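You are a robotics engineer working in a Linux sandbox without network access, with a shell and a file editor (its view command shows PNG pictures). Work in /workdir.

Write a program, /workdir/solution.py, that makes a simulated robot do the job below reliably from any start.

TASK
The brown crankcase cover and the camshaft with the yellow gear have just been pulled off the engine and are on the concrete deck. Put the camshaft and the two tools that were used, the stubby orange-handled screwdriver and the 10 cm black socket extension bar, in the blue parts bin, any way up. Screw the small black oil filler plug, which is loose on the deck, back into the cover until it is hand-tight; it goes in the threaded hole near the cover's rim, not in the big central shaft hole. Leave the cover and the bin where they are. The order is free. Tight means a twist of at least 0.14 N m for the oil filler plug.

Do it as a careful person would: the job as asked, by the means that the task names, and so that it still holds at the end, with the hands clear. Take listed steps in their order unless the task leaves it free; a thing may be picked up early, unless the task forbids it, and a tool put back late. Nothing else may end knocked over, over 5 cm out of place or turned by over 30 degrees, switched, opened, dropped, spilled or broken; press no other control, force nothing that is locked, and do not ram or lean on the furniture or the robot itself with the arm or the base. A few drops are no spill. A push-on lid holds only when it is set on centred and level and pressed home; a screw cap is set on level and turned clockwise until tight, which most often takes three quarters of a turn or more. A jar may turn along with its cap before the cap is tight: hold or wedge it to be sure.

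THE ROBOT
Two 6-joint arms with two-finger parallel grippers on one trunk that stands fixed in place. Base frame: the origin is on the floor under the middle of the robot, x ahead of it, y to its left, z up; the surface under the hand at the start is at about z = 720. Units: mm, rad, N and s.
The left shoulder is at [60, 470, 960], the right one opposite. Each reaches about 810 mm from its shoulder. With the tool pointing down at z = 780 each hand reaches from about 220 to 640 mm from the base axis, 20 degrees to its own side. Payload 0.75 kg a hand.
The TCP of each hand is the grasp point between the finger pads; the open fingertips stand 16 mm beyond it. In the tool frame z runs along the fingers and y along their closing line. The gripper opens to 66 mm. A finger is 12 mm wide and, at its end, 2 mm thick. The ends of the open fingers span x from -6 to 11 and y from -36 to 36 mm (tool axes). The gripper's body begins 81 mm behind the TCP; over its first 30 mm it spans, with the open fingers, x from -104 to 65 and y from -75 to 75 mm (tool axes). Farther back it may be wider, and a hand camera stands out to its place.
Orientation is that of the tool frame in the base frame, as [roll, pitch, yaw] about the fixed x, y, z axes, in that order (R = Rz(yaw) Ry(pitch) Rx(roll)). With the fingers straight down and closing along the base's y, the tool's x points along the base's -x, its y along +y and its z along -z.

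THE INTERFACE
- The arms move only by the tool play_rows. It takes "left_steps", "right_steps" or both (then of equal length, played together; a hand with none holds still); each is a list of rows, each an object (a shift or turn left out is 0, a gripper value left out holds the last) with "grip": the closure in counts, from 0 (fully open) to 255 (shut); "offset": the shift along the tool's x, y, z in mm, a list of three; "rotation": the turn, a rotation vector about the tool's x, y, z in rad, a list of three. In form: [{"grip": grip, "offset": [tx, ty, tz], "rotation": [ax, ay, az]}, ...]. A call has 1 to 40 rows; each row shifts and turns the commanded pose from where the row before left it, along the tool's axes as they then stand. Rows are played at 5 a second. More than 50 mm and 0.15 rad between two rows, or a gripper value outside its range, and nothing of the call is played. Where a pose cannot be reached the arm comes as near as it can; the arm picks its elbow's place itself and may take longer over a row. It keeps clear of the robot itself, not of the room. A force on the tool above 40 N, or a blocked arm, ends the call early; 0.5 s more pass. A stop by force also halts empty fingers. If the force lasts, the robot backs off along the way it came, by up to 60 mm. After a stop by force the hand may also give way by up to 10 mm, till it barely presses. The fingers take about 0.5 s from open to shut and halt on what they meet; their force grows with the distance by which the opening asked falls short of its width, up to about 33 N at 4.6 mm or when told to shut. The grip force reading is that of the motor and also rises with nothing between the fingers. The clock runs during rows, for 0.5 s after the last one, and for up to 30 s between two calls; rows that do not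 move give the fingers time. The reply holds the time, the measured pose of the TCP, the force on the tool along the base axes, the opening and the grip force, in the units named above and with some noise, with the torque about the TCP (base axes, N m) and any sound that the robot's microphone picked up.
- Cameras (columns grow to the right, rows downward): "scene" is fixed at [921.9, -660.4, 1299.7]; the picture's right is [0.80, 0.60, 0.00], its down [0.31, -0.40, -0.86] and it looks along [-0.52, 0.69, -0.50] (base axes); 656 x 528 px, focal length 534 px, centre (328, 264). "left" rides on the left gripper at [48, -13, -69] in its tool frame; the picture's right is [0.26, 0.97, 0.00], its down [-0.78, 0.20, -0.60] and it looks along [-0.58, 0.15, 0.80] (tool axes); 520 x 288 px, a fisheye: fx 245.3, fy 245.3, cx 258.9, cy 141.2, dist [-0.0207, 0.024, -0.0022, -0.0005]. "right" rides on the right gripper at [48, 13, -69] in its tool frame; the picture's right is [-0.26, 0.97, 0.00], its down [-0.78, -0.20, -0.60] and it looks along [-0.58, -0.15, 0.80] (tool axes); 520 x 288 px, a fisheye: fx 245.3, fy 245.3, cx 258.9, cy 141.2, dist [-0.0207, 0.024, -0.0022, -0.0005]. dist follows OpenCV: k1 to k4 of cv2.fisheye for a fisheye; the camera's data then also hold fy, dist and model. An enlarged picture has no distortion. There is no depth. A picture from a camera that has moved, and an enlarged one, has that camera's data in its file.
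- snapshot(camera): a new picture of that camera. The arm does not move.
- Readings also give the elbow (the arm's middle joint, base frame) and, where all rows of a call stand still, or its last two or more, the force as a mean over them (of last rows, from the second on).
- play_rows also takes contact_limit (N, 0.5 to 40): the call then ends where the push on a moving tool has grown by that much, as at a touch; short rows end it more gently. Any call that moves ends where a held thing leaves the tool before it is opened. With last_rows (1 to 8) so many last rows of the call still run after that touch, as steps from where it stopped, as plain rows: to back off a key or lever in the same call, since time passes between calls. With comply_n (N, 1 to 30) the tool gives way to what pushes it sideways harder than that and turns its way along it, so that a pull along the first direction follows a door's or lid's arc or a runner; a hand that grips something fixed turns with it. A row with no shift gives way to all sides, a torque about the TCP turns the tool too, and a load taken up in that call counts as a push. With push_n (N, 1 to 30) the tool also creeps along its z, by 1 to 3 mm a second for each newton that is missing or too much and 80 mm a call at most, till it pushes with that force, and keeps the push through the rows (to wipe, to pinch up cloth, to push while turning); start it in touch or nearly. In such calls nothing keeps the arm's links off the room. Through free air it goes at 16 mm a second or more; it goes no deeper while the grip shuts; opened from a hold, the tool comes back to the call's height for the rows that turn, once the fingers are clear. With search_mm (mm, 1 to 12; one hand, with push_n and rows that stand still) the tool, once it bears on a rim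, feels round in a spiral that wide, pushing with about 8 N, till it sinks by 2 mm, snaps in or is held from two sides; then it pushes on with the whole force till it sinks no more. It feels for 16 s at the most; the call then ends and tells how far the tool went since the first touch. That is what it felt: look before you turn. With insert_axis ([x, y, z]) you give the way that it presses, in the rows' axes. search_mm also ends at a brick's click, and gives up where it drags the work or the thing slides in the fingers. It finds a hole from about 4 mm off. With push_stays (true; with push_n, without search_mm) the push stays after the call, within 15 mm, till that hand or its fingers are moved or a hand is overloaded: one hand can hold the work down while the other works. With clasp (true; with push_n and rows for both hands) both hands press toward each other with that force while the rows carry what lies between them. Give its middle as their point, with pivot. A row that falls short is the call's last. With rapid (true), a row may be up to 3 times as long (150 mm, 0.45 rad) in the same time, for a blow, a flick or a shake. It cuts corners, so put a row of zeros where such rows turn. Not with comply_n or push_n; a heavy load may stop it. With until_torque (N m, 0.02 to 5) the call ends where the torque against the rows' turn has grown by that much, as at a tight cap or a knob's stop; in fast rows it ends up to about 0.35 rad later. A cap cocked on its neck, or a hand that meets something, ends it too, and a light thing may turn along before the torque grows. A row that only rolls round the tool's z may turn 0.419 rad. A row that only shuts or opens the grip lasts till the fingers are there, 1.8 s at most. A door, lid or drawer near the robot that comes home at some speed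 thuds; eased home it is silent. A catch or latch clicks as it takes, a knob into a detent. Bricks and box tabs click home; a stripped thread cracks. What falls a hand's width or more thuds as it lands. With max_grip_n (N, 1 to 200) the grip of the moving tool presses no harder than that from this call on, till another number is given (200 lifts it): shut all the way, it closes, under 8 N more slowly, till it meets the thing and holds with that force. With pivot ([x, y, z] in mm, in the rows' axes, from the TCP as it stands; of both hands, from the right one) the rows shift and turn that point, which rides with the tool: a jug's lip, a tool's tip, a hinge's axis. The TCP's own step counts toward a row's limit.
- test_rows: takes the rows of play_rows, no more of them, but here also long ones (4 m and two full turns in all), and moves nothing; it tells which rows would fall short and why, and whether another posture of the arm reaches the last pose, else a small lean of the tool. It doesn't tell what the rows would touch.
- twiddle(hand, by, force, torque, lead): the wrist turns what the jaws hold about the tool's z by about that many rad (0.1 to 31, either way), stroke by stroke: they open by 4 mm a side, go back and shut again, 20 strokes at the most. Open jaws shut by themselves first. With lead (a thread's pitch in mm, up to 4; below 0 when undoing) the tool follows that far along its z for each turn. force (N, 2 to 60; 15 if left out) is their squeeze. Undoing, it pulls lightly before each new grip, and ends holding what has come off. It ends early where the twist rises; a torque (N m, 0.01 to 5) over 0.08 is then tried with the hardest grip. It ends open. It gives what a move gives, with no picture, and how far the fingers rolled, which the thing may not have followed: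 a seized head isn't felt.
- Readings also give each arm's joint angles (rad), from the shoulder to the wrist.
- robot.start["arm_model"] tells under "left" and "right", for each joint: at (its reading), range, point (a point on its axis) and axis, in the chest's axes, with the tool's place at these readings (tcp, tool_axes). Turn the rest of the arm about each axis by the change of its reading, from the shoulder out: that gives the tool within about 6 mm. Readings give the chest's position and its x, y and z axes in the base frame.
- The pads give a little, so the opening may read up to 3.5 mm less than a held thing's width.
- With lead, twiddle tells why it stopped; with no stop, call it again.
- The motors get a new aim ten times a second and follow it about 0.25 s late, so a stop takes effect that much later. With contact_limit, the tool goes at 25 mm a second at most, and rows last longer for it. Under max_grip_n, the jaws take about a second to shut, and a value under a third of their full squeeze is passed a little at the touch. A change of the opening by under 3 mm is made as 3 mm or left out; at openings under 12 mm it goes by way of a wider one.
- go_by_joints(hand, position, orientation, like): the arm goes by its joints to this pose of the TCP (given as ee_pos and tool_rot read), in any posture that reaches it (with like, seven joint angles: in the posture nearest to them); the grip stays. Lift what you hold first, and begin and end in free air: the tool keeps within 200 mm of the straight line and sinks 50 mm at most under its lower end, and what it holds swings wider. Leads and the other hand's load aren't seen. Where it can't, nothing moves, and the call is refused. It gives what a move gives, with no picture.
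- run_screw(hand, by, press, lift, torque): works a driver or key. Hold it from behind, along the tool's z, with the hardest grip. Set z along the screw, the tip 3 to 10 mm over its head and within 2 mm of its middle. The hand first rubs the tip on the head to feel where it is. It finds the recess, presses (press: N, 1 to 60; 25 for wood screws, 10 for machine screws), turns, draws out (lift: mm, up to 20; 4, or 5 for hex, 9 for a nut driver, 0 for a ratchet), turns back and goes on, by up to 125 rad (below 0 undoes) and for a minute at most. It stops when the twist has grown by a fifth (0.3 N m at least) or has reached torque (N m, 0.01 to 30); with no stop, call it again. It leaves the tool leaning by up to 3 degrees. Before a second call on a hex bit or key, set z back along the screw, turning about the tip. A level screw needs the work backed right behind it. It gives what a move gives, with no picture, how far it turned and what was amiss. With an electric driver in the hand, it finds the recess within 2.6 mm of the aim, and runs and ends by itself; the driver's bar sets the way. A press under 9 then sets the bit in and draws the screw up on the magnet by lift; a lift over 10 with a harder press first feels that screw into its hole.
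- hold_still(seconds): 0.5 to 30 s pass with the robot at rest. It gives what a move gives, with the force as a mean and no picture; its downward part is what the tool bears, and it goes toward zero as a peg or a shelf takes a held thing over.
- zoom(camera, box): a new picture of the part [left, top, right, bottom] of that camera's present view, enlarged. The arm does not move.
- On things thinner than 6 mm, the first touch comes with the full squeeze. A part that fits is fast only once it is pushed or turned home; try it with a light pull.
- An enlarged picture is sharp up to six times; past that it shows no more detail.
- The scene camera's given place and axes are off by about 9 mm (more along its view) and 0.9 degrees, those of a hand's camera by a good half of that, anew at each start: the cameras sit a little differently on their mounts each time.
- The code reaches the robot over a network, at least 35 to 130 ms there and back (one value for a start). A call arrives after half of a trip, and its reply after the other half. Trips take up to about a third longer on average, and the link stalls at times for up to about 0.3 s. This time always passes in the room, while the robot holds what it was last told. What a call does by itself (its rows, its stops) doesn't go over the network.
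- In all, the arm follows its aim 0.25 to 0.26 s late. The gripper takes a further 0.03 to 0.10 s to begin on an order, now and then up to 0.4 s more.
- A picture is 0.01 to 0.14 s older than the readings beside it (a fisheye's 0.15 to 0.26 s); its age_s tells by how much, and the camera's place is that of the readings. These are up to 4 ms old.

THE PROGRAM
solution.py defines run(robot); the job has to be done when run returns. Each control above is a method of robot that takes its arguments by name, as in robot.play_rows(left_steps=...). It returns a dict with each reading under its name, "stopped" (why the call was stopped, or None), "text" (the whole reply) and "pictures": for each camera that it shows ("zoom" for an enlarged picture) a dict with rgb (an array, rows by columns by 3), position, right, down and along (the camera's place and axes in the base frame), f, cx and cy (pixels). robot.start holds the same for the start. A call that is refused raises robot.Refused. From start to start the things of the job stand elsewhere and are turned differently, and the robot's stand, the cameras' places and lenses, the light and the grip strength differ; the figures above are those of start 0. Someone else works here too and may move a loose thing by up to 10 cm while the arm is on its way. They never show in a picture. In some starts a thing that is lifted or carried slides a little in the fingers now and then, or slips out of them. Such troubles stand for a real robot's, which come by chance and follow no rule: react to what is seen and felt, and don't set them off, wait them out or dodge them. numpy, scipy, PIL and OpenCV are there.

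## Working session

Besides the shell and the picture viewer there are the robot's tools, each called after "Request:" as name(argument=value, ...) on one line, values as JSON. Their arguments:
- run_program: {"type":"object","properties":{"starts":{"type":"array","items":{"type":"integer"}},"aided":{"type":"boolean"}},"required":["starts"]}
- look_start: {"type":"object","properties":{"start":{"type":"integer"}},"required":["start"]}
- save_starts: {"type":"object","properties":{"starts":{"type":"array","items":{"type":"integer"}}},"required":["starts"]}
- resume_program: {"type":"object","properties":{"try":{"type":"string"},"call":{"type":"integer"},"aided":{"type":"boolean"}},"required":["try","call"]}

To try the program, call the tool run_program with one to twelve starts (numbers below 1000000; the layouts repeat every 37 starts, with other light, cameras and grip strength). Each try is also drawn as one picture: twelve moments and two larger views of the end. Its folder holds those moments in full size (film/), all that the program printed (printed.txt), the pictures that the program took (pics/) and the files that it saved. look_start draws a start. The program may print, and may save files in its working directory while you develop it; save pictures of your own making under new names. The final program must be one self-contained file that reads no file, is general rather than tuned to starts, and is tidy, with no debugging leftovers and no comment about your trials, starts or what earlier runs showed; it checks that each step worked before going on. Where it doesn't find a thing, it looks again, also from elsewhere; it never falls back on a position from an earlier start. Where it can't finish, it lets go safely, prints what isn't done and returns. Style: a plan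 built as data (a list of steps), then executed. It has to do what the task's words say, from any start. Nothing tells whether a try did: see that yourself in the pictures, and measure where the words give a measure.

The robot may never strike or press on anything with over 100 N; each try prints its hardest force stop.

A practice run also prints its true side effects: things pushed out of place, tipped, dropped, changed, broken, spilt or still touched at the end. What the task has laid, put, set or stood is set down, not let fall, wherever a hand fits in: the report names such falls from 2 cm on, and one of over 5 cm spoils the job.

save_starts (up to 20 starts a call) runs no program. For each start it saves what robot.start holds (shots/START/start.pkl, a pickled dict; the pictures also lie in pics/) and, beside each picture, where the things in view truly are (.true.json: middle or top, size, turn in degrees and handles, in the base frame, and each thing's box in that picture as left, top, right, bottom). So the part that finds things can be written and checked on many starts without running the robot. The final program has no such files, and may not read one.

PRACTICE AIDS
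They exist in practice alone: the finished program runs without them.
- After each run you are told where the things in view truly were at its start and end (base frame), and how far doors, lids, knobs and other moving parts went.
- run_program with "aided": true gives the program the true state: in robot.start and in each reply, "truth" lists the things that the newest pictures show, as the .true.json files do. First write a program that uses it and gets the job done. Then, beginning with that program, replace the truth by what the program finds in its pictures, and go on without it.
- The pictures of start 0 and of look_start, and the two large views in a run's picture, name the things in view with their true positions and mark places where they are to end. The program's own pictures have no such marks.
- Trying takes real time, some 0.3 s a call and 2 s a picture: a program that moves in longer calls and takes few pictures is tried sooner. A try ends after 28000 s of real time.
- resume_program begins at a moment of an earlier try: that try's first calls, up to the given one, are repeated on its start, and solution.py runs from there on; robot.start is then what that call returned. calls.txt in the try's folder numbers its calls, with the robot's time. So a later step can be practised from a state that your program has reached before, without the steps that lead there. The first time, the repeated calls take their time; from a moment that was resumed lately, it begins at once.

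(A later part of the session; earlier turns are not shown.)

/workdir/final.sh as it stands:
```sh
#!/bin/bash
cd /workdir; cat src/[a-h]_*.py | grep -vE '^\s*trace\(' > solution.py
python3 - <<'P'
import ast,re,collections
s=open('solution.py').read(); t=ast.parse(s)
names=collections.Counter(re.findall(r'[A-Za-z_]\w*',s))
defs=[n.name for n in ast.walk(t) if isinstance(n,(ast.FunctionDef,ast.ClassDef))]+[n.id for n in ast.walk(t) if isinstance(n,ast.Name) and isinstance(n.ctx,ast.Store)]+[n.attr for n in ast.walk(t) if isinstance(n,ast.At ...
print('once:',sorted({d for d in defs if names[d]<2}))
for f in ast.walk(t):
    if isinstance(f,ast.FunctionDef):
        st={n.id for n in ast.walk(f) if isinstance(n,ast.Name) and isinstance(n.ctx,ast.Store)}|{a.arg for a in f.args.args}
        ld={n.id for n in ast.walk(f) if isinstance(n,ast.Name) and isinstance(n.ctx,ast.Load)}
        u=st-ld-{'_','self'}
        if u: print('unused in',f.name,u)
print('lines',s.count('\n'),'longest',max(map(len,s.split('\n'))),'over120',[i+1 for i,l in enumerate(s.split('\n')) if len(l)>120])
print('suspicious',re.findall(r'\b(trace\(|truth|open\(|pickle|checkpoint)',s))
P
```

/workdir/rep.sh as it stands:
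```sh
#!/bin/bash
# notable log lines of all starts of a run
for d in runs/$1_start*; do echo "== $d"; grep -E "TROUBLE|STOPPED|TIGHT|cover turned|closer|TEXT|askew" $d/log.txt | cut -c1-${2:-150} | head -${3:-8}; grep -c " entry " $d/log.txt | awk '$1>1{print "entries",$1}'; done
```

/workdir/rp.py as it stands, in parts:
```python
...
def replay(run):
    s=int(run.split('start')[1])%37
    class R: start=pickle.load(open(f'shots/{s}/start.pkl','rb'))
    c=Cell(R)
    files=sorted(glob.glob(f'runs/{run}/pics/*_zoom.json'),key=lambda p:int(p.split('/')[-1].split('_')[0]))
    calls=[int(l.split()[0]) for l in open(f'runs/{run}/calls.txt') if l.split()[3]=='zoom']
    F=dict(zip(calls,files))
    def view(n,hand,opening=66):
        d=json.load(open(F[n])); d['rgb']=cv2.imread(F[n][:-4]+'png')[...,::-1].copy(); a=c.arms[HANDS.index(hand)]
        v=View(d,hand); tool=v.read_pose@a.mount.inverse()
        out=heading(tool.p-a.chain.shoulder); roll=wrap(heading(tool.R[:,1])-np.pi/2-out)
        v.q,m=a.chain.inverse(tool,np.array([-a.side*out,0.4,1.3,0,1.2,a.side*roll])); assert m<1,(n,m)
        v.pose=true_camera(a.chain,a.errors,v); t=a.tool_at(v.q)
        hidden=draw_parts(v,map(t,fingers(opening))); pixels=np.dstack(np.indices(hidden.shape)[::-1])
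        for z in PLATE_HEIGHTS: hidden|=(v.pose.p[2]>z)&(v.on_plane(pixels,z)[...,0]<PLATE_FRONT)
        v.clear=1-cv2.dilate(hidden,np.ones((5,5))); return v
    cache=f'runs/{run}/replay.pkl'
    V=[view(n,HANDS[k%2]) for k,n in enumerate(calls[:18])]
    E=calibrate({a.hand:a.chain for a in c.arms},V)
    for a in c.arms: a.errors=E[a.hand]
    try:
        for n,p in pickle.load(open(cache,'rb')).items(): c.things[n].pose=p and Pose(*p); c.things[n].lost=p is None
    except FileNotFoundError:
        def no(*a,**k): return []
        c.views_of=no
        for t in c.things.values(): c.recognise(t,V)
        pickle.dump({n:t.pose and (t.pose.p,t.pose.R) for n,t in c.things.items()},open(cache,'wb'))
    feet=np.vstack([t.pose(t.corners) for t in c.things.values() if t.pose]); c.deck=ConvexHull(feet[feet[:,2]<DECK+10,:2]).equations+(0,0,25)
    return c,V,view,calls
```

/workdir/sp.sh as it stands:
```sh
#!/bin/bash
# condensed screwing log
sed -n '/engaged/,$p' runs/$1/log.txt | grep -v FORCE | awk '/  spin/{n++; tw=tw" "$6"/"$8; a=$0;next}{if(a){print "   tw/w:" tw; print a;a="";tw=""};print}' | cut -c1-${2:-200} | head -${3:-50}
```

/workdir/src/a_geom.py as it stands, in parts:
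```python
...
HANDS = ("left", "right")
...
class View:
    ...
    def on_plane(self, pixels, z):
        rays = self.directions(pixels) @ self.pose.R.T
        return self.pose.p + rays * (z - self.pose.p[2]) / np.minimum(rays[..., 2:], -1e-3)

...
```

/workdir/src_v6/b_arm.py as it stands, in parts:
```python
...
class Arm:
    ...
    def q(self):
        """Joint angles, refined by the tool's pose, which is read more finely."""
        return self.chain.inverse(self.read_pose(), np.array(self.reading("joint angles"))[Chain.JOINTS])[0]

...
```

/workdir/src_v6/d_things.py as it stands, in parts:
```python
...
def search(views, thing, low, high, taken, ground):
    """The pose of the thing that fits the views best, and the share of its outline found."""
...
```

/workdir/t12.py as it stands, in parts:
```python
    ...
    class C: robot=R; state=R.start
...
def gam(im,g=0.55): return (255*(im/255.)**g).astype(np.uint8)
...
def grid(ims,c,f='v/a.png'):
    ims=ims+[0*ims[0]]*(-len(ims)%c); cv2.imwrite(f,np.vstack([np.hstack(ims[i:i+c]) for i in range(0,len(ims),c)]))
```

Request:
run_program(starts=[1126,1128,1129,1130,1131,1132,1133,1134], aided=true)

```text
start 1126: the program ran to its end; ended at 694 s after 377 calls; force stops 0; side effects: none; picture: runs/045_start1126/film.png
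truly, at the start (base frame, mm): camshaft middle [340.0, 259.0, 793.0], turned -56.0 degrees; parts bin top [686.0, 297.0, 724.0], turned -83.0 degrees; stubby screwdriver middle [439.0, 300.0, 734.0], turned -99.0 degrees; parts bin middle [686.0, 297.0, 782.0], turned -83.0 degrees; extension bar middle [289.0, 134.0, 729.0], turned -73.0 degrees; crankcase cover middle [552.0, 7.0, 748.0], turned -148.0 degrees; oil filler plug middle [600.0, -240.0, 738.0], turned 0.0 degrees
truly, at the end (base frame, mm): camshaft middle [692.0, 300.0, 797.0], turned 98.0 degrees; parts bin top [686.0, 297.0, 724.0], turned -83.0 degrees; stubby screwdriver middle [641.0, 290.0, 737.0], turned 95.0 degrees; parts bin middle [686.0, 297.0, 782.0], turned -83.0 degrees; extension bar middle [664.0, 291.0, 731.0], turned -92.0 degrees; crankcase cover middle [554.0, 10.0, 748.0], turned -149.0 degrees; plaster flake middle [404.0, 659.0, 721.0], turned -40.0 degrees
Done: survey the deck.
Done: put the extension bar in the bin.
Done: put the screwdriver in the bin.
Done: put the camshaft in the bin.
Done: set the filler plug in its hole.
The plug stands fast against 0.44 N m.
Done: screw the filler plug tight.
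Done: move the hands clear.
The job is done.

start 1128: the program ran to its end; ended at 886 s after 475 calls; force stops 0; side effects: none; picture: runs/045_start1128/film.png
truly, at the start (base frame, mm): camshaft middle [409.0, 323.0, 793.0], turned -56.0 degrees; parts bin top [723.0, 347.0, 724.0], turned -14.0 degrees; stubby screwdriver middle [524.0, 408.0, 734.0], turned -57.0 degrees; parts bin middle [723.0, 347.0, 782.0], turned -14.0 degrees; extension bar middle [370.0, 90.0, 729.0], turned 12.0 degrees; crankcase cover middle [589.0, 46.0, 748.0], turned -7.0 degrees
truly, at the end (base frame, mm): camshaft middle [716.0, 380.0, 797.0], turned 93.0 degrees; stubby screwdriver middle [709.0, 259.0, 737.0], turned 180.0 degrees; parts bin middle [724.0, 347.0, 782.0], turned -13.0 degrees; extension bar middle [714.0, 310.0, 731.0], turned 7.0 degrees; crankcase cover middle [586.0, 42.0, 748.0], turned -10.0 degrees; plaster flake middle [454.0, 709.0, 721.0], turned -40.0 degrees
Done: survey the deck.
Done: put the extension bar in the bin.
Done: put the screwdriver in the bin.
Done: put the camshaft in the bin.
Done: set the filler plug in its hole.
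Trouble (screw the filler plug tight): the fingers did not get over the plug's tab.
The plug stands fast against 0.50 N m.
Done: screw the filler plug tight.
Done: move the hands clear.
The job is done.

start 1129: the program ran to its end; ended at 679 s after 364 calls; force stops 0; side effects: none; picture: runs/045_start1129/film.png
truly, at the start (base frame, mm): camshaft middle [410.0, 154.0, 793.0], turned 161.0 degrees; stubby screwdriver middle [337.0, 339.0, 734.0], turned -116.0 degrees; parts bin middle [612.0, 230.0, 782.0], turned -36.0 degrees; extension bar middle [293.0, 62.0, 729.0], turned -15.0 degrees; crankcase cover middle [487.0, -180.0, 748.0], turned -174.0 degrees
truly, at the end (base frame, mm): camshaft middle [617.0, 256.0, 797.0], turned 153.0 degrees; stubby screwdriver middle [574.0, 180.0, 737.0], turned 134.0 degrees; parts bin middle [612.0, 230.0, 782.0], turned -36.0 degrees; extension bar middle [599.0, 200.0, 733.0], turned 96.0 degrees; crankcase cover middle [485.0, -183.0, 748.0], turned -175.0 degrees; plaster flake middle [404.0, 559.0, 721.0], turned -40.0 degrees
Done: survey the deck.
Done: put the extension bar in the bin.
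Done: put the screwdriver in the bin.
Done: put the camshaft in the bin.
Done: set the filler plug in its hole.
The plug stands fast against 0.41 N m.
Done: screw the filler plug tight.
Done: move the hands clear.
The job is done.

start 1130: the program ran to its end; ended at 826 s after 468 calls; force stops 0; side effects: none; picture: runs/045_start1130/film.png
truly, at the start (base frame, mm): camshaft middle [382.0, 289.0, 793.0], turned 53.0 degrees; parts bin top [566.0, 241.0, 724.0], turned -172.0 degrees; stubby screwdriver middle [235.0, 337.0, 734.0], turned 72.0 degrees; parts bin middle [566.0, 241.0, 782.0], turned -172.0 degrees; extension bar middle [240.0, 187.0, 729.0], turned -148.0 degrees; crankcase cover middle [548.0, -70.0, 748.0], turned -160.0 degrees; plaster flake middle [354.0, 659.0, 721.0], turned -40.0 degrees
truly, at the end (base frame, mm): camshaft middle [556.0, 252.0, 797.0], turned -72.0 degrees; parts bin top [566.0, 241.0, 724.0], turned -172.0 degrees; stubby screwdriver middle [584.0, 228.0, 737.0], turned 21.0 degrees; parts bin middle [566.0, 241.0, 782.0], turned -172.0 degrees; extension bar middle [559.0, 282.0, 733.0], turned -27.0 degrees; crankcase cover middle [556.0, -55.0, 748.0], turned -163.0 degrees; plaster flake middle [354.0, 659.0, 721.0], turned -40.0 degrees
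Done: survey the deck.
Done: put the extension bar in the bin.
Done: put the screwdriver in the bin.
Done: put the camshaft in the bin.
Done: set the filler plug in its hole.
The plug stands fast against 0.35 N m.
Done: screw the filler plug tight.
Done: move the hands clear.
The job is done.

start 1131: the program ran to its end; ended at 583 s after 351 calls; force stops 0; side effects: none; picture: runs/045_start1131/film.png
truly, at the start (base frame, mm): camshaft middle [352.0, 297.0, 793.0], turned -20.0 degrees; stubby screwdriver middle [408.0, 550.0, 734.0], turned 18.0 degrees; parts bin middle [649.0, 364.0, 782.0], turned -155.0 degrees; extension bar middle [276.0, 132.0, 729.0], turned 169.0 degrees; crankcase cover middle [471.0, -9.0, 748.0], turned 80.0 degrees; oil filler plug middle [550.0, -190.0, 738.0], turned 0.0 degrees
truly, at the end (base frame, mm): camshaft middle [641.0, 354.0, 797.0], turned -123.0 degrees; stubby screwdriver middle [601.0, 433.0, 737.0], turned -154.0 degrees; parts bin middle [649.0, 364.0, 782.0], turned -155.0 degrees; extension bar middle [631.0, 412.0, 733.0], turned 176.0 degrees; crankcase cover middle [477.0, -9.0, 748.0], turned 80.0 degrees; plaster flake middle [354.0, 709.0, 721.0], turned -40.0 degrees
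Done: survey the deck.
Done: put the extension bar in the bin.
Done: put the screwdriver in the bin.
Done: put the camshaft in the bin.
Done: set the filler plug in its hole.
The plug stands fast against 0.55 N m.
Done: screw the filler plug tight.
Done: move the hands clear.
The job is done.

start 1132: the program ran to its end; ended at 658 s after 378 calls; force stops 0; side effects: none; picture: runs/045_start1132/film.png
truly, at the start (base frame, mm): camshaft middle [345.0, 307.0, 793.0], turned 104.0 degrees; parts bin top [702.0, 275.0, 724.0], turned 106.0 degrees; stubby screwdriver middle [309.0, 507.0, 734.0], turned 90.0 degrees; parts bin middle [702.0, 275.0, 782.0], turned 106.0 degrees; extension bar middle [465.0, 256.0, 729.0], turned -153.0 degrees; crankcase cover middle [464.0, -24.0, 748.0], turned 163.0 degrees; oil filler plug middle [600.0, -190.0, 738.0], turned 0.0 degrees
truly, at the end (base frame, mm): camshaft middle [660.0, 249.0, 797.0], turned 139.0 degrees; parts bin top [702.0, 275.0, 724.0], turned 106.0 degrees; stubby screwdriver middle [675.0, 279.0, 737.0], turned 179.0 degrees; parts bin middle [702.0, 275.0, 782.0], turned 106.0 degrees; extension bar middle [686.0, 316.0, 731.0], turned -4.0 degrees; crankcase cover middle [473.0, -17.0, 748.0], turned 165.0 degrees; plaster flake middle [404.0, 709.0, 721.0], turned -40.0 degrees
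Done: survey the deck.
Done: put the extension bar in the bin.
Done: put the screwdriver in the bin.
Done: put the camshaft in the bin.
Done: set the filler plug in its hole.
The plug stands fast against 0.36 N m.
Done: screw the filler plug tight.
Done: move the hands clear.
The job is done.

start 1133: the program ran to its end; ended at 711 s after 382 calls; force stops 0; side effects: stubby screwdriver was let fall 4 cm into its place; extension bar was let fall 3 cm into its place; picture: runs/045_start1133/film.png
truly, at the start (base frame, mm): camshaft middle [326.0, 145.0, 793.0], turned 62.0 degrees; parts bin top [669.0, 177.0, 724.0], turned 95.0 degrees; stubby screwdriver middle [307.0, 287.0, 734.0], turned 103.0 degrees; parts bin middle [669.0, 177.0, 782.0], turned 95.0 degrees; extension bar middle [303.0, 17.0, 729.0], turned -56.0 degrees; crankcase cover middle [578.0, -119.0, 748.0], turned 142.0 degrees
truly, at the end (base frame, mm): camshaft middle [660.0, 192.0, 797.0], turned -154.0 degrees; parts bin top [669.0, 177.0, 724.0], turned 95.0 degrees; stubby screwdriver middle [650.0, 227.0, 737.0], turned -173.0 degrees; parts bin middle [669.0, 177.0, 782.0], turned 95.0 degrees; extension bar middle [653.0, 172.0, 729.0], turned 30.0 degrees; crankcase cover middle [579.0, -118.0, 748.0], turned 141.0 degrees; plaster flake middle [404.0, 559.0, 721.0], turned -40.0 degrees
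Done: survey the deck.
Done: put the extension bar in the bin.
Done: put the screwdriver in the bin.
Done: put the camshaft in the bin.
Done: set the filler plug in its hole.
The plug stands fast against 0.44 N m.
Done: screw the filler plug tight.
Done: move the hands clear.
The job is done.

start 1134: the program ran to its end; ended at 691 s after 381 calls; force stops 0; side effects: stubby screwdriver was let fall 2 cm into its place; extension bar was let fall 2 cm into its place; picture: runs/045_start1134/film.png
truly, at the start (base frame, mm): camshaft middle [435.0, 198.0, 793.0], turned 119.0 degrees; parts bin top [687.0, 312.0, 724.0], turned 51.0 degrees; stubby screwdriver middle [395.0, 366.0, 734.0], turned -18.0 degrees; parts bin middle [687.0, 312.0, 782.0], turned 51.0 degrees; extension bar middle [284.0, 183.0, 729.0], turned 97.0 degrees; crankcase cover middle [461.0, -38.0, 748.0], turned 145.0 degrees
truly, at the end (base frame, mm): camshaft middle [661.0, 349.0, 797.0], turned 94.0 degrees; parts bin top [687.0, 312.0, 724.0], turned 51.0 degrees; stubby screwdriver middle [642.0, 317.0, 737.0], turned 146.0 degrees; parts bin middle [687.0, 312.0, 782.0], turned 51.0 degrees; extension bar middle [746.0, 276.0, 731.0], turned -133.0 degrees; crankcase cover middle [468.0, -34.0, 748.0], turned 148.0 degrees; plaster flake middle [404.0, 659.0, 721.0], turned -40.0 degrees
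Done: survey the deck.
Done: put the extension bar in the bin.
Done: put the screwdriver in the bin.
Done: put the camshaft in the bin.
Done: set the filler plug in its hole.
The plug stands fast against 0.35 N m.
Done: screw the filler plug tight.
Done: move the hands clear.
The job is done.
```

```bash
cd /workdir; ./rep.sh 045; echo; for d in runs/045_start*; do echo -n "$d: "; grep -E "\] plug [01]" $d/log.txt | tail -1 | cut -c1-140; done; ./sp.sh 045_start1128 170 60 | grep -v "tw/w" | head -60
```

```text
== runs/045_start1126
== runs/045_start1128
[55 85s] closer screwdriver 0.72 [525.2 413.4 733.5]
[392 746s]   cover turned [-0.1  0.1 -0.3] [-0.3  0.1 -0.2] | cra 590,45,748 y-7 t0 | oil 507,14,782 y47 t0 
[403 769s] TROUBLE the fingers did not get over the plug's tab
== runs/045_start1129
== runs/045_start1130
[342 595s]   cover turned [ 0.1  0.1 -0.4] [ 1.3 -0.7  0.1] | cra 557,-57,748 y-161 t0 | oil 618,7,782 y58 t0 
[377 656s]   cover turned [-0.1 -0.  -0.2] [ 0.1 -0.6  0.1] | cra 557,-57,748 y-162 t0 | oil 618,7,782 y47 t0 
[411 717s]   cover turned [-0.   0.  -1.2] [ 0.7 -0.6 -0.1] | cra 556,-56,748 y-163 t0 | oil 619,6,782 y38 t0 
== runs/045_start1131
== runs/045_start1132
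[351 609s]   cover turned [ 0. -0. -0.] [0.  0.1 0. ] | cra 474,-18,748 y166 t0 | oil 559,3,782 y51 t0 
== runs/045_start1133
[357 661s]   cover turned [-0.1 -0.  -0.5] [-0.1 -0.9  0.2] | cra 579,-118,748 y142 t0 | oil 666,-134,782 y34 t0 
== runs/045_start1134
[353 637s]   cover turned [-0.1 -0.   0.2] [ 0.9  0.5 -0. ] | cra 468,-34,748 y148 t0 | oil 556,-41,782 y49 t0 

runs/045_start1126: [376 687s] plug 0.98 yaw -37.0 [ 2.2  1.3 -0.6] | cra 554,10,748 y-149 t0 | oil 599,86,782 y144 t0 
runs/045_start1128: [474 880s] plug 0.94 yaw 43.0 [-3.1  1.  -0.5] | cra 586,42,748 y-10 t0 | oil 502,16,782 y43 t0 
runs/045_start1129: [363 674s] plug 0.96 yaw -0.0 [ 1.5 -0.1 -0.4] | cra 485,-183,748 y-175 t0 | oil 558,-135,782 y-1 t0 
runs/045_start1130: [467 819s] plug 0.98 yaw 35.0 [ 1.8  2.3 -0.2] | cra 556,-55,748 y-163 t0 | oil 619,7,782 y35 t0 
runs/045_start1131: [350 577s] plug 0.94 yaw 159.0 [ 1.  -0.1  0.2] | cra 477,-9,748 y80 t0 | oil 504,-93,782 y-20 t0 
runs/045_start1132: [377 651s] plug 0.99 yaw 44.0 [ 1.4  0.8 -0.9] | cra 473,-17,748 y165 t0 | oil 559,3,782 y43 t0 
runs/045_start1133: [381 704s] plug 0.97 yaw 29.0 [ 1.4  0.3 -1.5] | cra 579,-118,748 y141 t0 | oil 666,-134,782 y29 t0 
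runs/045_start1134: [380 685s] plug 0.98 yaw 43.0 [ 1.8  0.4 -1. ] | cra 468,-34,748 y148 t0 | oil 556,-41,782 y43 t0 
[195 416s] engaged [0.  1.2 0.2] lean 22.0 skew -0.37
[206 431s]   spin -0.3 tw 0.22 w -1.4 [-0.4 -0.7  0.5] | cra 589,46,748 y-7 t0 | oil 506,15,785 y-64 t0 
[217 447s] plug 0.95 yaw 117.0 [-0.   0.1  2. ] | cra 589,46,748 y-7 t0 | oil 506,15,785 y-64 t0 
[222 463s] engaged [-0.4 -0.1  0.2] lean 22.0 skew -0.12
[239 487s]   spin -0.3 tw 0.15 w -1.3 [-1.2  1.4 -0.4] | cra 589,46,748 y-7 t0 | oil 507,14,784 y117 t0 
[250 503s] plug 0.96 yaw 117.0 [ 0.5 -1.   0.9] | cra 589,46,748 y-7 t0 | oil 507,14,784 y117 t0 
[256 521s] engaged [ 0.7 -0.2 -0.5] lean 22.0 skew -0.12
[267 536s]   spin 0.9 tw 0.05 w -0.8 [-2.9 -0.2 -0.2] | cra 590,45,748 y-7 t0 | oil 508,13,784 y11 t0 
[268 538s] MOVED oil filler plug [507.  15. 788.] [508.  12. 784.] t 0 screw_plug>spin_plug
[273 545s]   spin -0.3 tw 0.08 w -1.2 [-0.6  0.7 -0.2] | cra 590,44,748 y-6 t0 | oil 508,12,783 y-64 t0 
[284 561s] plug 0.95 yaw 117.0 [ 1.4 -1.7  0.3] | cra 590,44,748 y-6 t0 | oil 508,12,783 y-64 t0 
[290 578s] engaged [ 0.2 -0.2 -0.4] lean 22.0 skew -0.12
[307 602s]   spin -0.3 tw 0.08 w -1.2 [-0.5  0.2  0.5] | cra 590,45,748 y-7 t0 | oil 508,13,782 y117 t0 
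[318 618s] plug 0.97 yaw 118.0 [-0.7  0.8 -0.8] | cra 590,45,748 y-7 t0 | oil 508,13,782 y117 t0 
[327 639s] engaged [-0.5  0.9 -0.5] lean 22.0 skew -0.12
[336 652s]   spin 1.3 tw 0.12 w 3.4 [-2.1 -2.8  0.4] | cra 590,45,748 y-7 t0 | oil 508,14,782 y59 t0 
[347 669s] plug 0.96 yaw 58.0 [-0.1  0.2 -1.2] | cra 590,45,748 y-7 t0 | oil 508,14,782 y59 t0 
[356 684s] recognise cover 0.93 [580.7  54.3 748.6] ground 0.0
[362 699s] engaged [-0.3 -0.7 -1.8] lean 18.0 skew 0.27
[366 704s]   tighten 3.0 [ 0.   0.4 -1.8] T 0.29 M [0.24, 0.03, 0.31] w 8.8 | cra 590,45,748 y-7 t0 | oil 507,14,782 y55 t0 
[368 706s]   tighten 6.0 [-0.   0.5 -4.9] T 0.32 M [0.47, 0.24, 0.3] w 8.8 | cra 590,45,748 y-7 t0 | oil 507,14,782 y52 t0 
[370 709s]   tighten 9.0 [ 0.1  0.6 -7.5] T 0.35 M [0.47, 0.35, 0.29] w 8.8 | cra 590,45,748 y-7 t0 | oil 507,14,782 y50 t0 
[372 712s]   tighten 12.0 [  0.    0.6 -10.8] T 0.36 M [0.28, 0.02, 0.38] w 8.8 | cra 590,45,748 y-7 t0 | oil 507,14,782 y47 t0 
[383 728s] plug 0.96 yaw 46.0 [ 0.6 -0.8 -1.3] | cra 590,45,748 y-7 t0 | oil 507,14,782 y47 t0 
[392 746s] recognise cover 0.93 [580.7  54.  748.3] ground 0.0
[392 746s]   cover turned [-0.1  0.1 -0.3] [-0.3  0.1 -0.2] | cra 590,45,748 y-7 t0 | oil 507,14,782 y47 t0 
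[403 769s] engaged [ 1.4 -1.   4.2] lean 18.0 skew -0.29
[403 769s] TROUBLE the fingers did not get over the plug's tab
[417 789s] plug 0.94 yaw 46.0 [ 1.1 -0.7 -0.9] | cra 590,45,748 y-7 t0 | oil 507,14,782 y47 t0 
[424 806s] engaged [-0.6  1.1 -1.5] lean 22.0 skew -0.37
[428 812s]   spin 1.2 tw 0.35 w 5.9 [2.3 1.2 0.6] | cra 589,44,748 y-8 t0 | oil 506,14,782 y46 t0 
[439 828s] plug 0.94 yaw 45.0 [-1.1  0.6 -0.7] | cra 589,45,748 y-8 t0 | oil 506,14,782 y46 t0 
[448 842s] recognise cover 0.93 [579.8  53.9 748.3] ground 0.0
[455 854s] engaged [-0.1 -0.4 -0.8] lean 18.0 skew -0.27
[459 858s]   tighten 3.0 [-0.1  0.3 -2.3] T 0.15 M [0.75, 0.53, 0.32] w 8.9 | cra 588,44,748 y-9 t0 | oil 505,15,782 y45 t0 
[460 860s] MOVED oil filler plug [508.  12. 784.] [503.  16. 782.] t 0 screw_plug>tighten_plug>firm_stroke>follow
[461 861s]   tighten 6.0 [-0.3  0.5 -4.6] T 0.36 M [0.79, 0.59, 0.52] w 9.1 | cra 587,43,748 y-9 t0 | oil 503,16,782 y44 t0 
[463 864s]   tighten 9.0 [-0.4  0.8 -7.1] T 0.5 M [0.56, 0.57, 0.58] w 9.5 | cra 586,42,748 y-10 t0 | oil 502,16,782 y43 t0 
[474 880s] plug 0.94 yaw 43.0 [-3.1  1.  -0.5] | cra 586,42,748 y-10 t0 | oil 502,16,782 y43 t0 
[474 880s] STEP screw the filler plug tight None
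[475 886s] STEP move the hands clear None
```

```bash
cd /workdir && cat > t46.py <<'E'
import glob,re,sys
R=[]
for d in sorted(glob.glob('runs/03[3-9]_start*')+glob.glob('runs/0[4-9]*_start*')):
    try: L=open(d+'/log.txt').read().split('\n'); P=open(d+'/printed.txt').read()
    except: continue
    if 'Done: screw' not in P: continue
    i=[k for k,l in enumerate(L) if 'STEP set the filler' in l][0]
    g=lambda l:re.search(r'cra \S+ y(-?\d+) t\d+ \| oil (\S+) y(-?\d+) t(\d+)',l)
    rel=lambda m:(int(m[3])-int(m[1]))
    a=[g(l) for l in L[:i] if g(l)]; b=[g(l) for l in L[i:] if g(l)]
    if not a or not b: continue
    T=[l for l in L if 'tighten' in l and g(l) and ' T ' in l]
    w=lambda x:(x+180)%360-180
    st=[g(l) for l in L[:L.index(T[0])] if g(l)][-1] if T else b[-1]
    tw=re.findall(r'against (\S+)',P)
    R.append((w(rel(a[-1])-rel(b[-1])),w(rel(a[-1])-rel(st)),d[5:].replace('_start',':'),b[-1][2].split(',')[2],tw[-1] if tw else 'cover',len(T)))
for r in sorted(R): print('%d(%d) %s z%s %s n%d'%r,end=' | ')
E
python3 t46.py
```

```text
-3(-5) 037:100 z782 0.40 n2 | -3(-5) 037:106 z782 0.36 n1 | -1(-20) 041:140 z782 0.52 n8 | -1(-17) 033:31 z782 0.40 n8 | -1(-4) 034:40 z782 0.56 n3 | -1(-1) 040:107 z782 0.34 n1 | -1(-1) 040:79 z782 0.38 n1 | -1(-1) 040:86 z782 0.38 n1 | -1(-1) 041:116 z782 0.35 n1 | -1(-1) 041:120 z782 0.37 n1 | -1(-1) 041:146 z782 0.40 n1 | -1(0) 034:58 z782 0.44 n1 | -1(0) 040:110 z782 0.50 n2 | 0(-31) 045:1130 z782 0.35 n14 | 0(-17) 045:1132 z782 0.36 n8 | 0(-14) 045:1133 z782 0.44 n7 | 0(-13) 045:1128 z782 0.50 n7 | 0(-12) 034:65 z782 0.39 n6 | 0(-7) 033:18 z782 cover n16 | 0(-6) 045:1126 z782 0.44 n4 | 0(-5) 034:52 z782 0.50 n3 | 0(-4) 044:1118 z782 0.45 n3 | 0(0) 033:1 z782 0.45 n1 | 0(0) 034:50 z782 0.52 n2 | 0(0) 037:89 z782 0.47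 n1 | 0(0) 040:108 z782 0.32 n1 | 0(0) 041:114 z782 0.34 n1 | 0(0) 045:1131 z782 0.55 n2 | 0(1) 045:1129 z782 0.41 n1 | 1(-18) 041:125 z782 0.33 n10 | 1(-16) 044:1124 z782 0.44 n8 | 1(-14) 034:61 z782 0.42 n6 | 1(-14) 037:96 z782 0.43 n7 | 1(-14) 045:1134 z782 0.35 n7 | 1(-13) 033:10 z782 0.33 n7 | 1(-12) 033:23 z782 0.38 n6 | 1(-11) 037:85 z782 0.38 n7 | 1(-2) 033:20 z782 0.44 n3 | 1(0) 037:93 z782 0.32 n1 | 1(0) 040:81 z782 0.41 n1 | 1(0) 041:128 z782 0.56 n1 | 1(1) 034:46 z782 0.54 n2 | 1(1) 040:77 z782 0.36 n1 | 1(1) 041:113 z782 0.47 n1 | 2(3) 044:1122 z782 0.33 n1 | 15(7) 034:42 z782 0.33 n4 | 16(15) 034:62 z782 0.46 n1 | 52(53) 037:101 z782 0.38 n1 | 97(98) 037:104 z782 0.35 n1 | 
```

```bash
cd /workdir && for r in 037_start101 037_start104 034_start42 034_start62; do echo "== $r"; grep -E "\] plug [01]| entry |tighten " runs/$r/log.txt | sed -E 's/\[[^]]*\]//g; s/  +/ /g' | cut -c1-110; done
```

```text
== 037_start101
 entry -90.0 lean 22.0 | cra 563,-106,748 y3 t0 | oil 487,-151,786 y-58 t0 
 plug 0.89 yaw 124.0 | cra 563,-106,748 y3 t0 | oil 487,-151,786 y-58 t0 
 plug 0.92 yaw -162.0 | cra 564,-105,748 y3 t0 | oil 488,-150,786 y-161 t0 
 plug 0.95 yaw 18.0 | cra 564,-104,748 y3 t0 | oil 488,-149,785 y18 t0 
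 plug 0.95 yaw -163.0 | cra 564,-104,748 y3 t0 | oil 488,-149,784 y-161 t0 
 plug 0.96 yaw 19.0 | cra 564,-104,748 y2 t0 | oil 487,-148,783 y20 t0 
 plug 0.95 yaw 64.0 | cra 564,-103,748 y-1 t0 | oil 485,-142,782 y-115 t0 
 tighten 3.0 T 0.38 M w 6.0 | cra 564,-103,748 y-1 t0 | oil 485,-142,782 y-115 t0 
 plug 0.96 yaw 67.0 | cra 564,-103,748 y-1 t0 | oil 485,-142,782 y-114 t0 
== 037_start104
 entry -90.0 lean 22.0 | cra 542,-95,748 y-7 t0 | oil 460,-127,786 y-51 t0 
 plug 0.81 yaw 130.0 | cra 542,-95,748 y-7 t0 | oil 460,-127,786 y-51 t0 
 plug 0.88 yaw 23.0 | cra 542,-95,748 y-7 t0 | oil 460,-126,786 y-159 t0 
 plug 0.87 yaw 23.0 | cra 542,-96,748 y-7 t0 | oil 459,-127,785 y21 t0 
 plug 0.87 yaw 24.0 | cra 541,-96,748 y-7 t0 | oil 459,-127,784 y-159 t0 
 plug 0.85 yaw 24.0 | cra 540,-98,748 y-7 t0 | oil 457,-129,783 y20 t0 
 plug 0.88 yaw 31.0 | cra 540,-97,748 y-8 t0 | oil 457,-127,782 y-150 t0 
 plug 0.86 yaw 29.0 | cra 538,-99,748 y-10 t0 | oil 455,-126,782 y-152 t0 
 tighten 3.0 T 0.35 M w 5.9 | cra 538,-99,748 y-10 t0 | oil 455,-126,782 y-152 t0 
 plug 0.86 yaw 29.0 | cra 538,-99,748 y-10 t0 | oil 455,-126,782 y-151 t0 
== 034_start42
 entry 90.0 lean 23.0 | cra 565,9,748 y-2 t0 | oil 485,-29,786 y54 t0 
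 plug 0.93 yaw 54.0 | cra 565,9,748 y-2 t0 | oil 485,-29,786 y54 t0 
 plug 0.92 yaw 26.0 | cra 565,9,748 y-2 t0 | oil 485,-29,786 y26 t0 
 plug 0.9 yaw -154.0 | cra 564,9,748 y-2 t0 | oil 485,-29,785 y-153 t0 
 plug 0.92 yaw 26.0 | cra 564,9,748 y-2 t0 | oil 485,-29,784 y27 t0 
 plug 0.89 yaw 26.0 | cra 565,10,748 y-3 t0 | oil 485,-27,783 y-154 t0 
 plug 0.95 yaw 46.0 | cra 564,10,748 y-3 t0 | oil 484,-27,782 y46 t0 
 tighten 3.0 T 0.13 M w 5.9 | cra 565,10,748 y-3 t0 | oil 485,-28,782 y45 t0 
 tighten 6.0 T 0.14 M w 5.9 | cra 565,10,748 y-3 t0 | oil 485,-27,782 y43 t0 
 tighten 9.0 T 0.21 M w 5.9 | cra 565,10,748 y-3 t0 | oil 485,-27,782 y40 t0 
 tighten 12.0 T 0.33 M w 6.0 | cra 565,10,748 y-3 t0 | oil 485,-27,782 y38 t0 
 plug 0.92 yaw 40.0 | cra 565,10,748 y-3 t0 | oil 485,-27,782 y38 t0 
== 034_start62
 entry 90.0 lean 25.0 | cra 525,-100,748 y-6 t0 | oil 443,-133,786 y-73 t0 
 plug 0.9 yaw 107.0 | cra 525,-100,748 y-6 t0 | oil 443,-133,786 y-73 t0 
 plug 0.92 yaw 19.0 | cra 524,-101,748 y-6 t0 | oil 443,-133,786 y-161 t0 
 plug 0.94 yaw 19.0 | cra 525,-100,748 y-7 t0 | oil 443,-131,785 y20 t0 
 plug 0.93 yaw 19.0 | cra 523,-101,748 y-6 t0 | oil 441,-133,784 y-161 t0 
 plug 0.95 yaw 20.0 | cra 523,-101,748 y-7 t0 | oil 441,-133,783 y20 t0 
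 plug 0.92 yaw 86.0 | cra 523,-102,748 y-9 t0 | oil 439,-130,782 y-91 t0 
 tighten 3.0 T 0.46 M w 6.1 | cra 523,-102,748 y-9 t0 | oil 439,-130,782 y-92 t0 
 plug 0.93 yaw 87.0 | cra 523,-102,748 y-9 t0 | oil 439,-130,782 y-92 t0 
```

```bash
cd /workdir; ./final.sh; cp solution.py final_v2.py
```

```text
once: ['__call__', '__matmul__', 'run']
lines 1811 longest 120 over120 []
suspicious []
```

Request:
run_program(starts=[1135,1136,1137,1138,1139,1140,1141,1142])

```text
start 1135: the program ran to its end; ended at 577 s after 349 calls; force stops 0; side effects: none; picture: runs/046_start1135/film.png
truly, at the start (base frame, mm): camshaft middle [391.0, 228.0, 793.0], turned -179.0 degrees; parts bin top [638.0, 189.0, 724.0], turned -138.0 degrees; stubby screwdriver middle [320.0, 363.0, 734.0], turned 168.0 degrees; parts bin middle [638.0, 189.0, 782.0], turned -138.0 degrees; extension bar middle [319.0, -14.0, 729.0], turned 47.0 degrees; crankcase cover middle [518.0, -105.0, 748.0], turned -5.0 degrees
truly, at the end (base frame, mm): camshaft middle [595.0, 229.0, 797.0], turned -30.0 degrees; parts bin top [638.0, 189.0, 724.0], turned -138.0 degrees; stubby screwdriver middle [646.0, 179.0, 737.0], turned 33.0 degrees; parts bin middle [638.0, 189.0, 782.0], turned -138.0 degrees; extension bar middle [619.0, 216.0, 731.0], turned 45.0 degrees; crankcase cover middle [503.0, -116.0, 748.0], turned -8.0 degrees; plaster flake middle [404.0, 609.0, 721.0], turned -40.0 degrees; oil filler plug middle [420.0, -146.0, 782.0], turned -91.0 degrees
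Done: survey the deck.
Done: put the extension bar in the bin.
Done: put the screwdriver in the bin.
Done: put the camshaft in the bin.
Done: set the filler plug in its hole.
The plug stands fast against 0.38 N m.
Done: screw the filler plug tight.
Done: move the hands clear.
The job is done.

start 1136: the program ran to its end; ended at 556 s after 349 calls; force stops 0; side effects: none; picture: runs/046_start1136/film.png
truly, at the start (base frame, mm): camshaft middle [350.0, 211.0, 793.0], turned -78.0 degrees; parts bin top [642.0, 209.0, 724.0], turned -78.0 degrees; stubby screwdriver middle [476.0, 411.0, 734.0], turned 50.0 degrees; parts bin middle [642.0, 209.0, 782.0], turned -78.0 degrees; extension bar middle [294.0, 71.0, 729.0], turned -126.0 degrees; crankcase cover middle [569.0, -109.0, 748.0], turned 25.0 degrees
truly, at the end (base frame, mm): camshaft middle [653.0, 224.0, 797.0], turned 170.0 degrees; parts bin top [642.0, 209.0, 724.0], turned -78.0 degrees; stubby screwdriver middle [614.0, 198.0, 737.0], turned 101.0 degrees; parts bin middle [642.0, 209.0, 782.0], turned -78.0 degrees; extension bar middle [594.0, 193.0, 733.0], turned 57.0 degrees; crankcase cover middle [563.0, -117.0, 748.0], turned 21.0 degrees; plaster flake middle [404.0, 609.0, 721.0], turned -40.0 degrees; oil filler plug middle [506.0, -184.0, 782.0], turned -81.0 degrees
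Done: survey the deck.
Done: put the extension bar in the bin.
Done: put the screwdriver in the bin.
Done: put the camshaft in the bin.
Done: set the filler plug in its hole.
The plug stands fast against 0.32 N m.
Done: screw the filler plug tight.
Done: move the hands clear.
The job is done.

start 1137: the program ran to its end; ended at 597 s after 367 calls; force stops 0; side effects: none; picture: runs/046_start1137/film.png
truly, at the start (base frame, mm): camshaft middle [355.0, 173.0, 793.0], turned 2.0 degrees; stubby screwdriver middle [338.0, 287.0, 734.0], turned -79.0 degrees; parts bin middle [634.0, 263.0, 782.0], turned 105.0 degrees; extension bar middle [324.0, 10.0, 729.0], turned 116.0 degrees; crankcase cover middle [564.0, -105.0, 748.0], turned 3.0 degrees
truly, at the end (base frame, mm): camshaft middle [599.0, 256.0, 797.0], turned -7.0 degrees; stubby screwdriver middle [635.0, 264.0, 737.0], turned 95.0 degrees; parts bin middle [634.0, 263.0, 782.0], turned 105.0 degrees; extension bar middle [663.0, 269.0, 733.0], turned -127.0 degrees; crankcase cover middle [565.0, -108.0, 748.0], turned 2.0 degrees; plaster flake middle [404.0, 559.0, 721.0], turned -40.0 degrees; oil filler plug middle [488.0, -152.0, 782.0], turned -58.0 degrees
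Done: survey the deck.
Done: put the extension bar in the bin.
Done: put the screwdriver in the bin.
Done: put the camshaft in the bin.
Done: set the filler plug in its hole.
The plug stands fast against 0.34 N m.
Done: screw the filler plug tight.
Done: move the hands clear.
The job is done.

start 1138: the program ran to its end; ended at 822 s after 485 calls; force stops 0; side effects: extension bar was let fall 3 cm into its place; picture: runs/046_start1138/film.png
truly, at the start (base frame, mm): camshaft middle [363.0, 298.0, 793.0], turned -25.0 degrees; stubby screwdriver middle [437.0, 520.0, 734.0], turned 71.0 degrees; parts bin middle [708.0, 315.0, 782.0], turned -22.0 degrees; extension bar middle [291.0, 89.0, 729.0], turned -15.0 degrees; crankcase cover middle [555.0, -11.0, 748.0], turned 104.0 degrees; oil filler plug middle [600.0, -190.0, 738.0], turned 0.0 degrees
truly, at the end (base frame, mm): camshaft middle [703.0, 339.0, 797.0], turned 31.0 degrees; stubby screwdriver middle [686.0, 268.0, 737.0], turned 152.0 degrees; parts bin middle [707.0, 315.0, 782.0], turned -22.0 degrees; extension bar middle [701.0, 292.0, 733.0], turned -66.0 degrees; crankcase cover middle [566.0, -3.0, 748.0], turned 109.0 degrees; plaster flake middle [404.0, 709.0, 721.0], turned -40.0 degrees
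Done: survey the deck.
Done: put the extension bar in the bin.
Done: put the screwdriver in the bin.
Done: put the camshaft in the bin.
Done: set the filler plug in its hole.
The plug stands fast against 0.44 N m.
Trouble (screw the filler plug tight): the plug binds before it is seated.
The plug stands fast against 0.39 N m.
Done: screw the filler plug tight.
Done: move the hands clear.
The job is done.

start 1139: the program ran to its end; ended at 1239 s after 654 calls; force stops 0; side effects: none; picture: runs/046_start1139/film.png
truly, at the start (base frame, mm): camshaft middle [383.0, 387.0, 793.0], turned -120.0 degrees; parts bin top [609.0, 348.0, 724.0], turned -69.0 degrees; stubby screwdriver middle [279.0, 522.0, 734.0], turned 129.0 degrees; parts bin middle [609.0, 348.0, 782.0], turned -69.0 degrees; extension bar middle [267.0, 118.0, 729.0], turned 168.0 degrees; crankcase cover middle [548.0, 29.0, 748.0], turned 153.0 degrees; oil filler plug middle [550.0, -190.0, 738.0], turned 0.0 degrees
truly, at the end (base frame, mm): camshaft middle [625.0, 359.0, 797.0], turned 32.0 degrees; parts bin top [609.0, 348.0, 724.0], turned -69.0 degrees; stubby screwdriver middle [573.0, 326.0, 737.0], turned 103.0 degrees; parts bin middle [609.0, 348.0, 782.0], turned -69.0 degrees; extension bar middle [552.0, 322.0, 733.0], turned 59.0 degrees; crankcase cover middle [586.0, 31.0, 748.0], turned 149.0 degrees; plaster flake middle [354.0, 709.0, 721.0], turned -40.0 degrees
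Done: survey the deck.
Done: put the extension bar in the bin.
Done: put the screwdriver in the bin.
Done: put the camshaft in the bin.
Trouble (set the filler plug in its hole): the plug does not stand straight in its hole.
Done: set the filler plug in its hole.
Trouble (screw the filler plug tight): the left arm cannot get a firm grip on the plug.
Trouble (screw the filler plug tight): no hand can get at the plug.
Trouble (screw the filler plug tight): no hand can get at the plug.
Trouble (screw the filler plug tight): no hand can get at the plug.
Trouble (screw the filler plug tight): no hand can get at the plug.
Done: move the hands clear.
NOT done: screw the filler plug tight.

start 1140: the program ran to its end; ended at 626 s after 364 calls; force stops 0; side effects: none; picture: runs/046_start1140/film.png
truly, at the start (base frame, mm): camshaft middle [326.0, 233.0, 793.0], turned -102.0 degrees; stubby screwdriver middle [391.0, 394.0, 734.0], turned -4.0 degrees; parts bin middle [617.0, 178.0, 782.0], turned -18.0 degrees; extension bar middle [262.0, 37.0, 729.0], turned 12.0 degrees; crankcase cover middle [546.0, -94.0, 748.0], turned -7.0 degrees; oil filler plug middle [550.0, -290.0, 738.0], turned 0.0 degrees
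truly, at the end (base frame, mm): camshaft middle [618.0, 216.0, 797.0], turned -1.0 degrees; stubby screwdriver middle [609.0, 165.0, 737.0], turned 177.0 degrees; parts bin middle [617.0, 178.0, 782.0], turned -18.0 degrees; extension bar middle [615.0, 137.0, 731.0], turned -6.0 degrees; crankcase cover middle [543.0, -100.0, 748.0], turned -10.0 degrees; plaster flake middle [354.0, 609.0, 721.0], turned -40.0 degrees; oil filler plug middle [459.0, -126.0, 782.0], turned -68.0 degrees
Done: survey the deck.
Done: put the extension bar in the bin.
Done: put the screwdriver in the bin.
Done: put the camshaft in the bin.
Done: set the filler plug in its hole.
The plug stands fast against 0.36 N m.
Done: screw the filler plug tight.
Done: move the hands clear.
The job is done.

start 1141: the program ran to its end; ended at 873 s after 494 calls; force stops 0; side effects: none; picture: runs/046_start1141/film.png
truly, at the start (base frame, mm): camshaft middle [247.0, 266.0, 793.0], turned -162.0 degrees; parts bin top [578.0, 195.0, 724.0], turned -90.0 degrees; stubby screwdriver middle [252.0, 414.0, 734.0], turned 139.0 degrees; parts bin middle [578.0, 195.0, 782.0], turned -90.0 degrees; extension bar middle [227.0, -48.0, 729.0], turned 90.0 degrees; crankcase cover middle [562.0, -79.0, 748.0], turned -129.0 degrees
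truly, at the end (base frame, mm): camshaft middle [614.0, 202.0, 797.0], turned -6.0 degrees; parts bin top [578.0, 195.0, 724.0], turned -90.0 degrees; stubby screwdriver middle [565.0, 191.0, 737.0], turned 90.0 degrees; parts bin middle [578.0, 195.0, 782.0], turned -90.0 degrees; extension bar middle [527.0, 197.0, 733.0], turned -110.0 degrees; crankcase cover middle [559.0, -73.0, 748.0], turned -133.0 degrees; plaster flake middle [354.0, 609.0, 721.0], turned -40.0 degrees
Done: survey the deck.
Done: put the extension bar in the bin.
Done: put the screwdriver in the bin.
Done: put the camshaft in the bin.
Trouble (set the filler plug in its hole): the plug does not stand straight in its hole.
Done: set the filler plug in its hole.
The plug stands fast against 0.46 N m.
Done: screw the filler plug tight.
Done: move the hands clear.
The job is done.

start 1142: the program ran to its end; ended at 587 s after 354 calls; force stops 0; side effects: none; picture: runs/046_start1142/film.png
truly, at the start (base frame, mm): camshaft middle [291.0, 194.0, 793.0], turned 83.0 degrees; parts bin top [670.0, 288.0, 724.0], turned 124.0 degrees; stubby screwdriver middle [413.0, 388.0, 734.0], turned -176.0 degrees; parts bin middle [670.0, 288.0, 782.0], turned 124.0 degrees; extension bar middle [411.0, 210.0, 729.0], turned -167.0 degrees; crankcase cover middle [442.0, -96.0, 748.0], turned 9.0 degrees; oil filler plug middle [600.0, -290.0, 738.0], turned 0.0 degrees
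truly, at the end (base frame, mm): camshaft middle [630.0, 272.0, 797.0], turned -116.0 degrees; parts bin top [670.0, 288.0, 724.0], turned 124.0 degrees; stubby screwdriver middle [684.0, 293.0, 737.0], turned 105.0 degrees; parts bin middle [670.0, 288.0, 782.0], turned 124.0 degrees; extension bar middle [708.0, 301.0, 733.0], turned 65.0 degrees; crankcase cover middle [434.0, -99.0, 748.0], turned 6.0 degrees; plaster flake middle [404.0, 609.0, 721.0], turned -40.0 degrees; oil filler plug middle [361.0, -148.0, 782.0], turned -106.0 degrees
Done: survey the deck.
Done: put the extension bar in the bin.
Done: put the screwdriver in the bin.
Done: put the camshaft in the bin.
Done: set the filler plug in its hole.
The plug stands fast against 0.36 N m.
Done: screw the filler plug tight.
Done: move the hands clear.
The job is done.
```

```bash
cd /workdir && export OMP_NUM_THREADS=1 OPENBLAS_NUM_THREADS=1
cat > t47.py <<'E'
exec(open('rp.py').read())
run=sys.argv[1]; c,V,view,calls=replay(run); first=int(sys.argv[2])
def anyview(n):
    best=[]
    for h in HANDS:
        try: v=view(n,h,12); best.append((np.abs(v.q[3]),v))
        except AssertionError: pass
    return min(best,key=lambda b:b[0])[1]
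ims=[]; C=[n for n in calls if n>=first]; T={int(l.split()[0]):l.split()[1] for l in open(f'runs/{run}/calls.txt')}
for n in C[:int(sys.argv[3])]:
    v=anyview(n); im=cv2.resize(gam(bgr(v),0.7),(156,156),interpolation=cv2.INTER_AREA); p=v.on_plane(np.array([260.,260]),790)
    cv2.putText(im,f'{n}{v.hand[0]}',(2,14),0,0.5,(0,0,255),2); cv2.putText(im,'%d,%d'%tuple(p[:2]),(2,150),0,0.45,(255,0,0),1); ims.append(im)
grid(ims,10)
E
python3 t47.py 046_start1139 125 70 | tail -1
```

```text
    recognise plug 0.99 [ 548.6 -193.   737.5] ground 0.0
```

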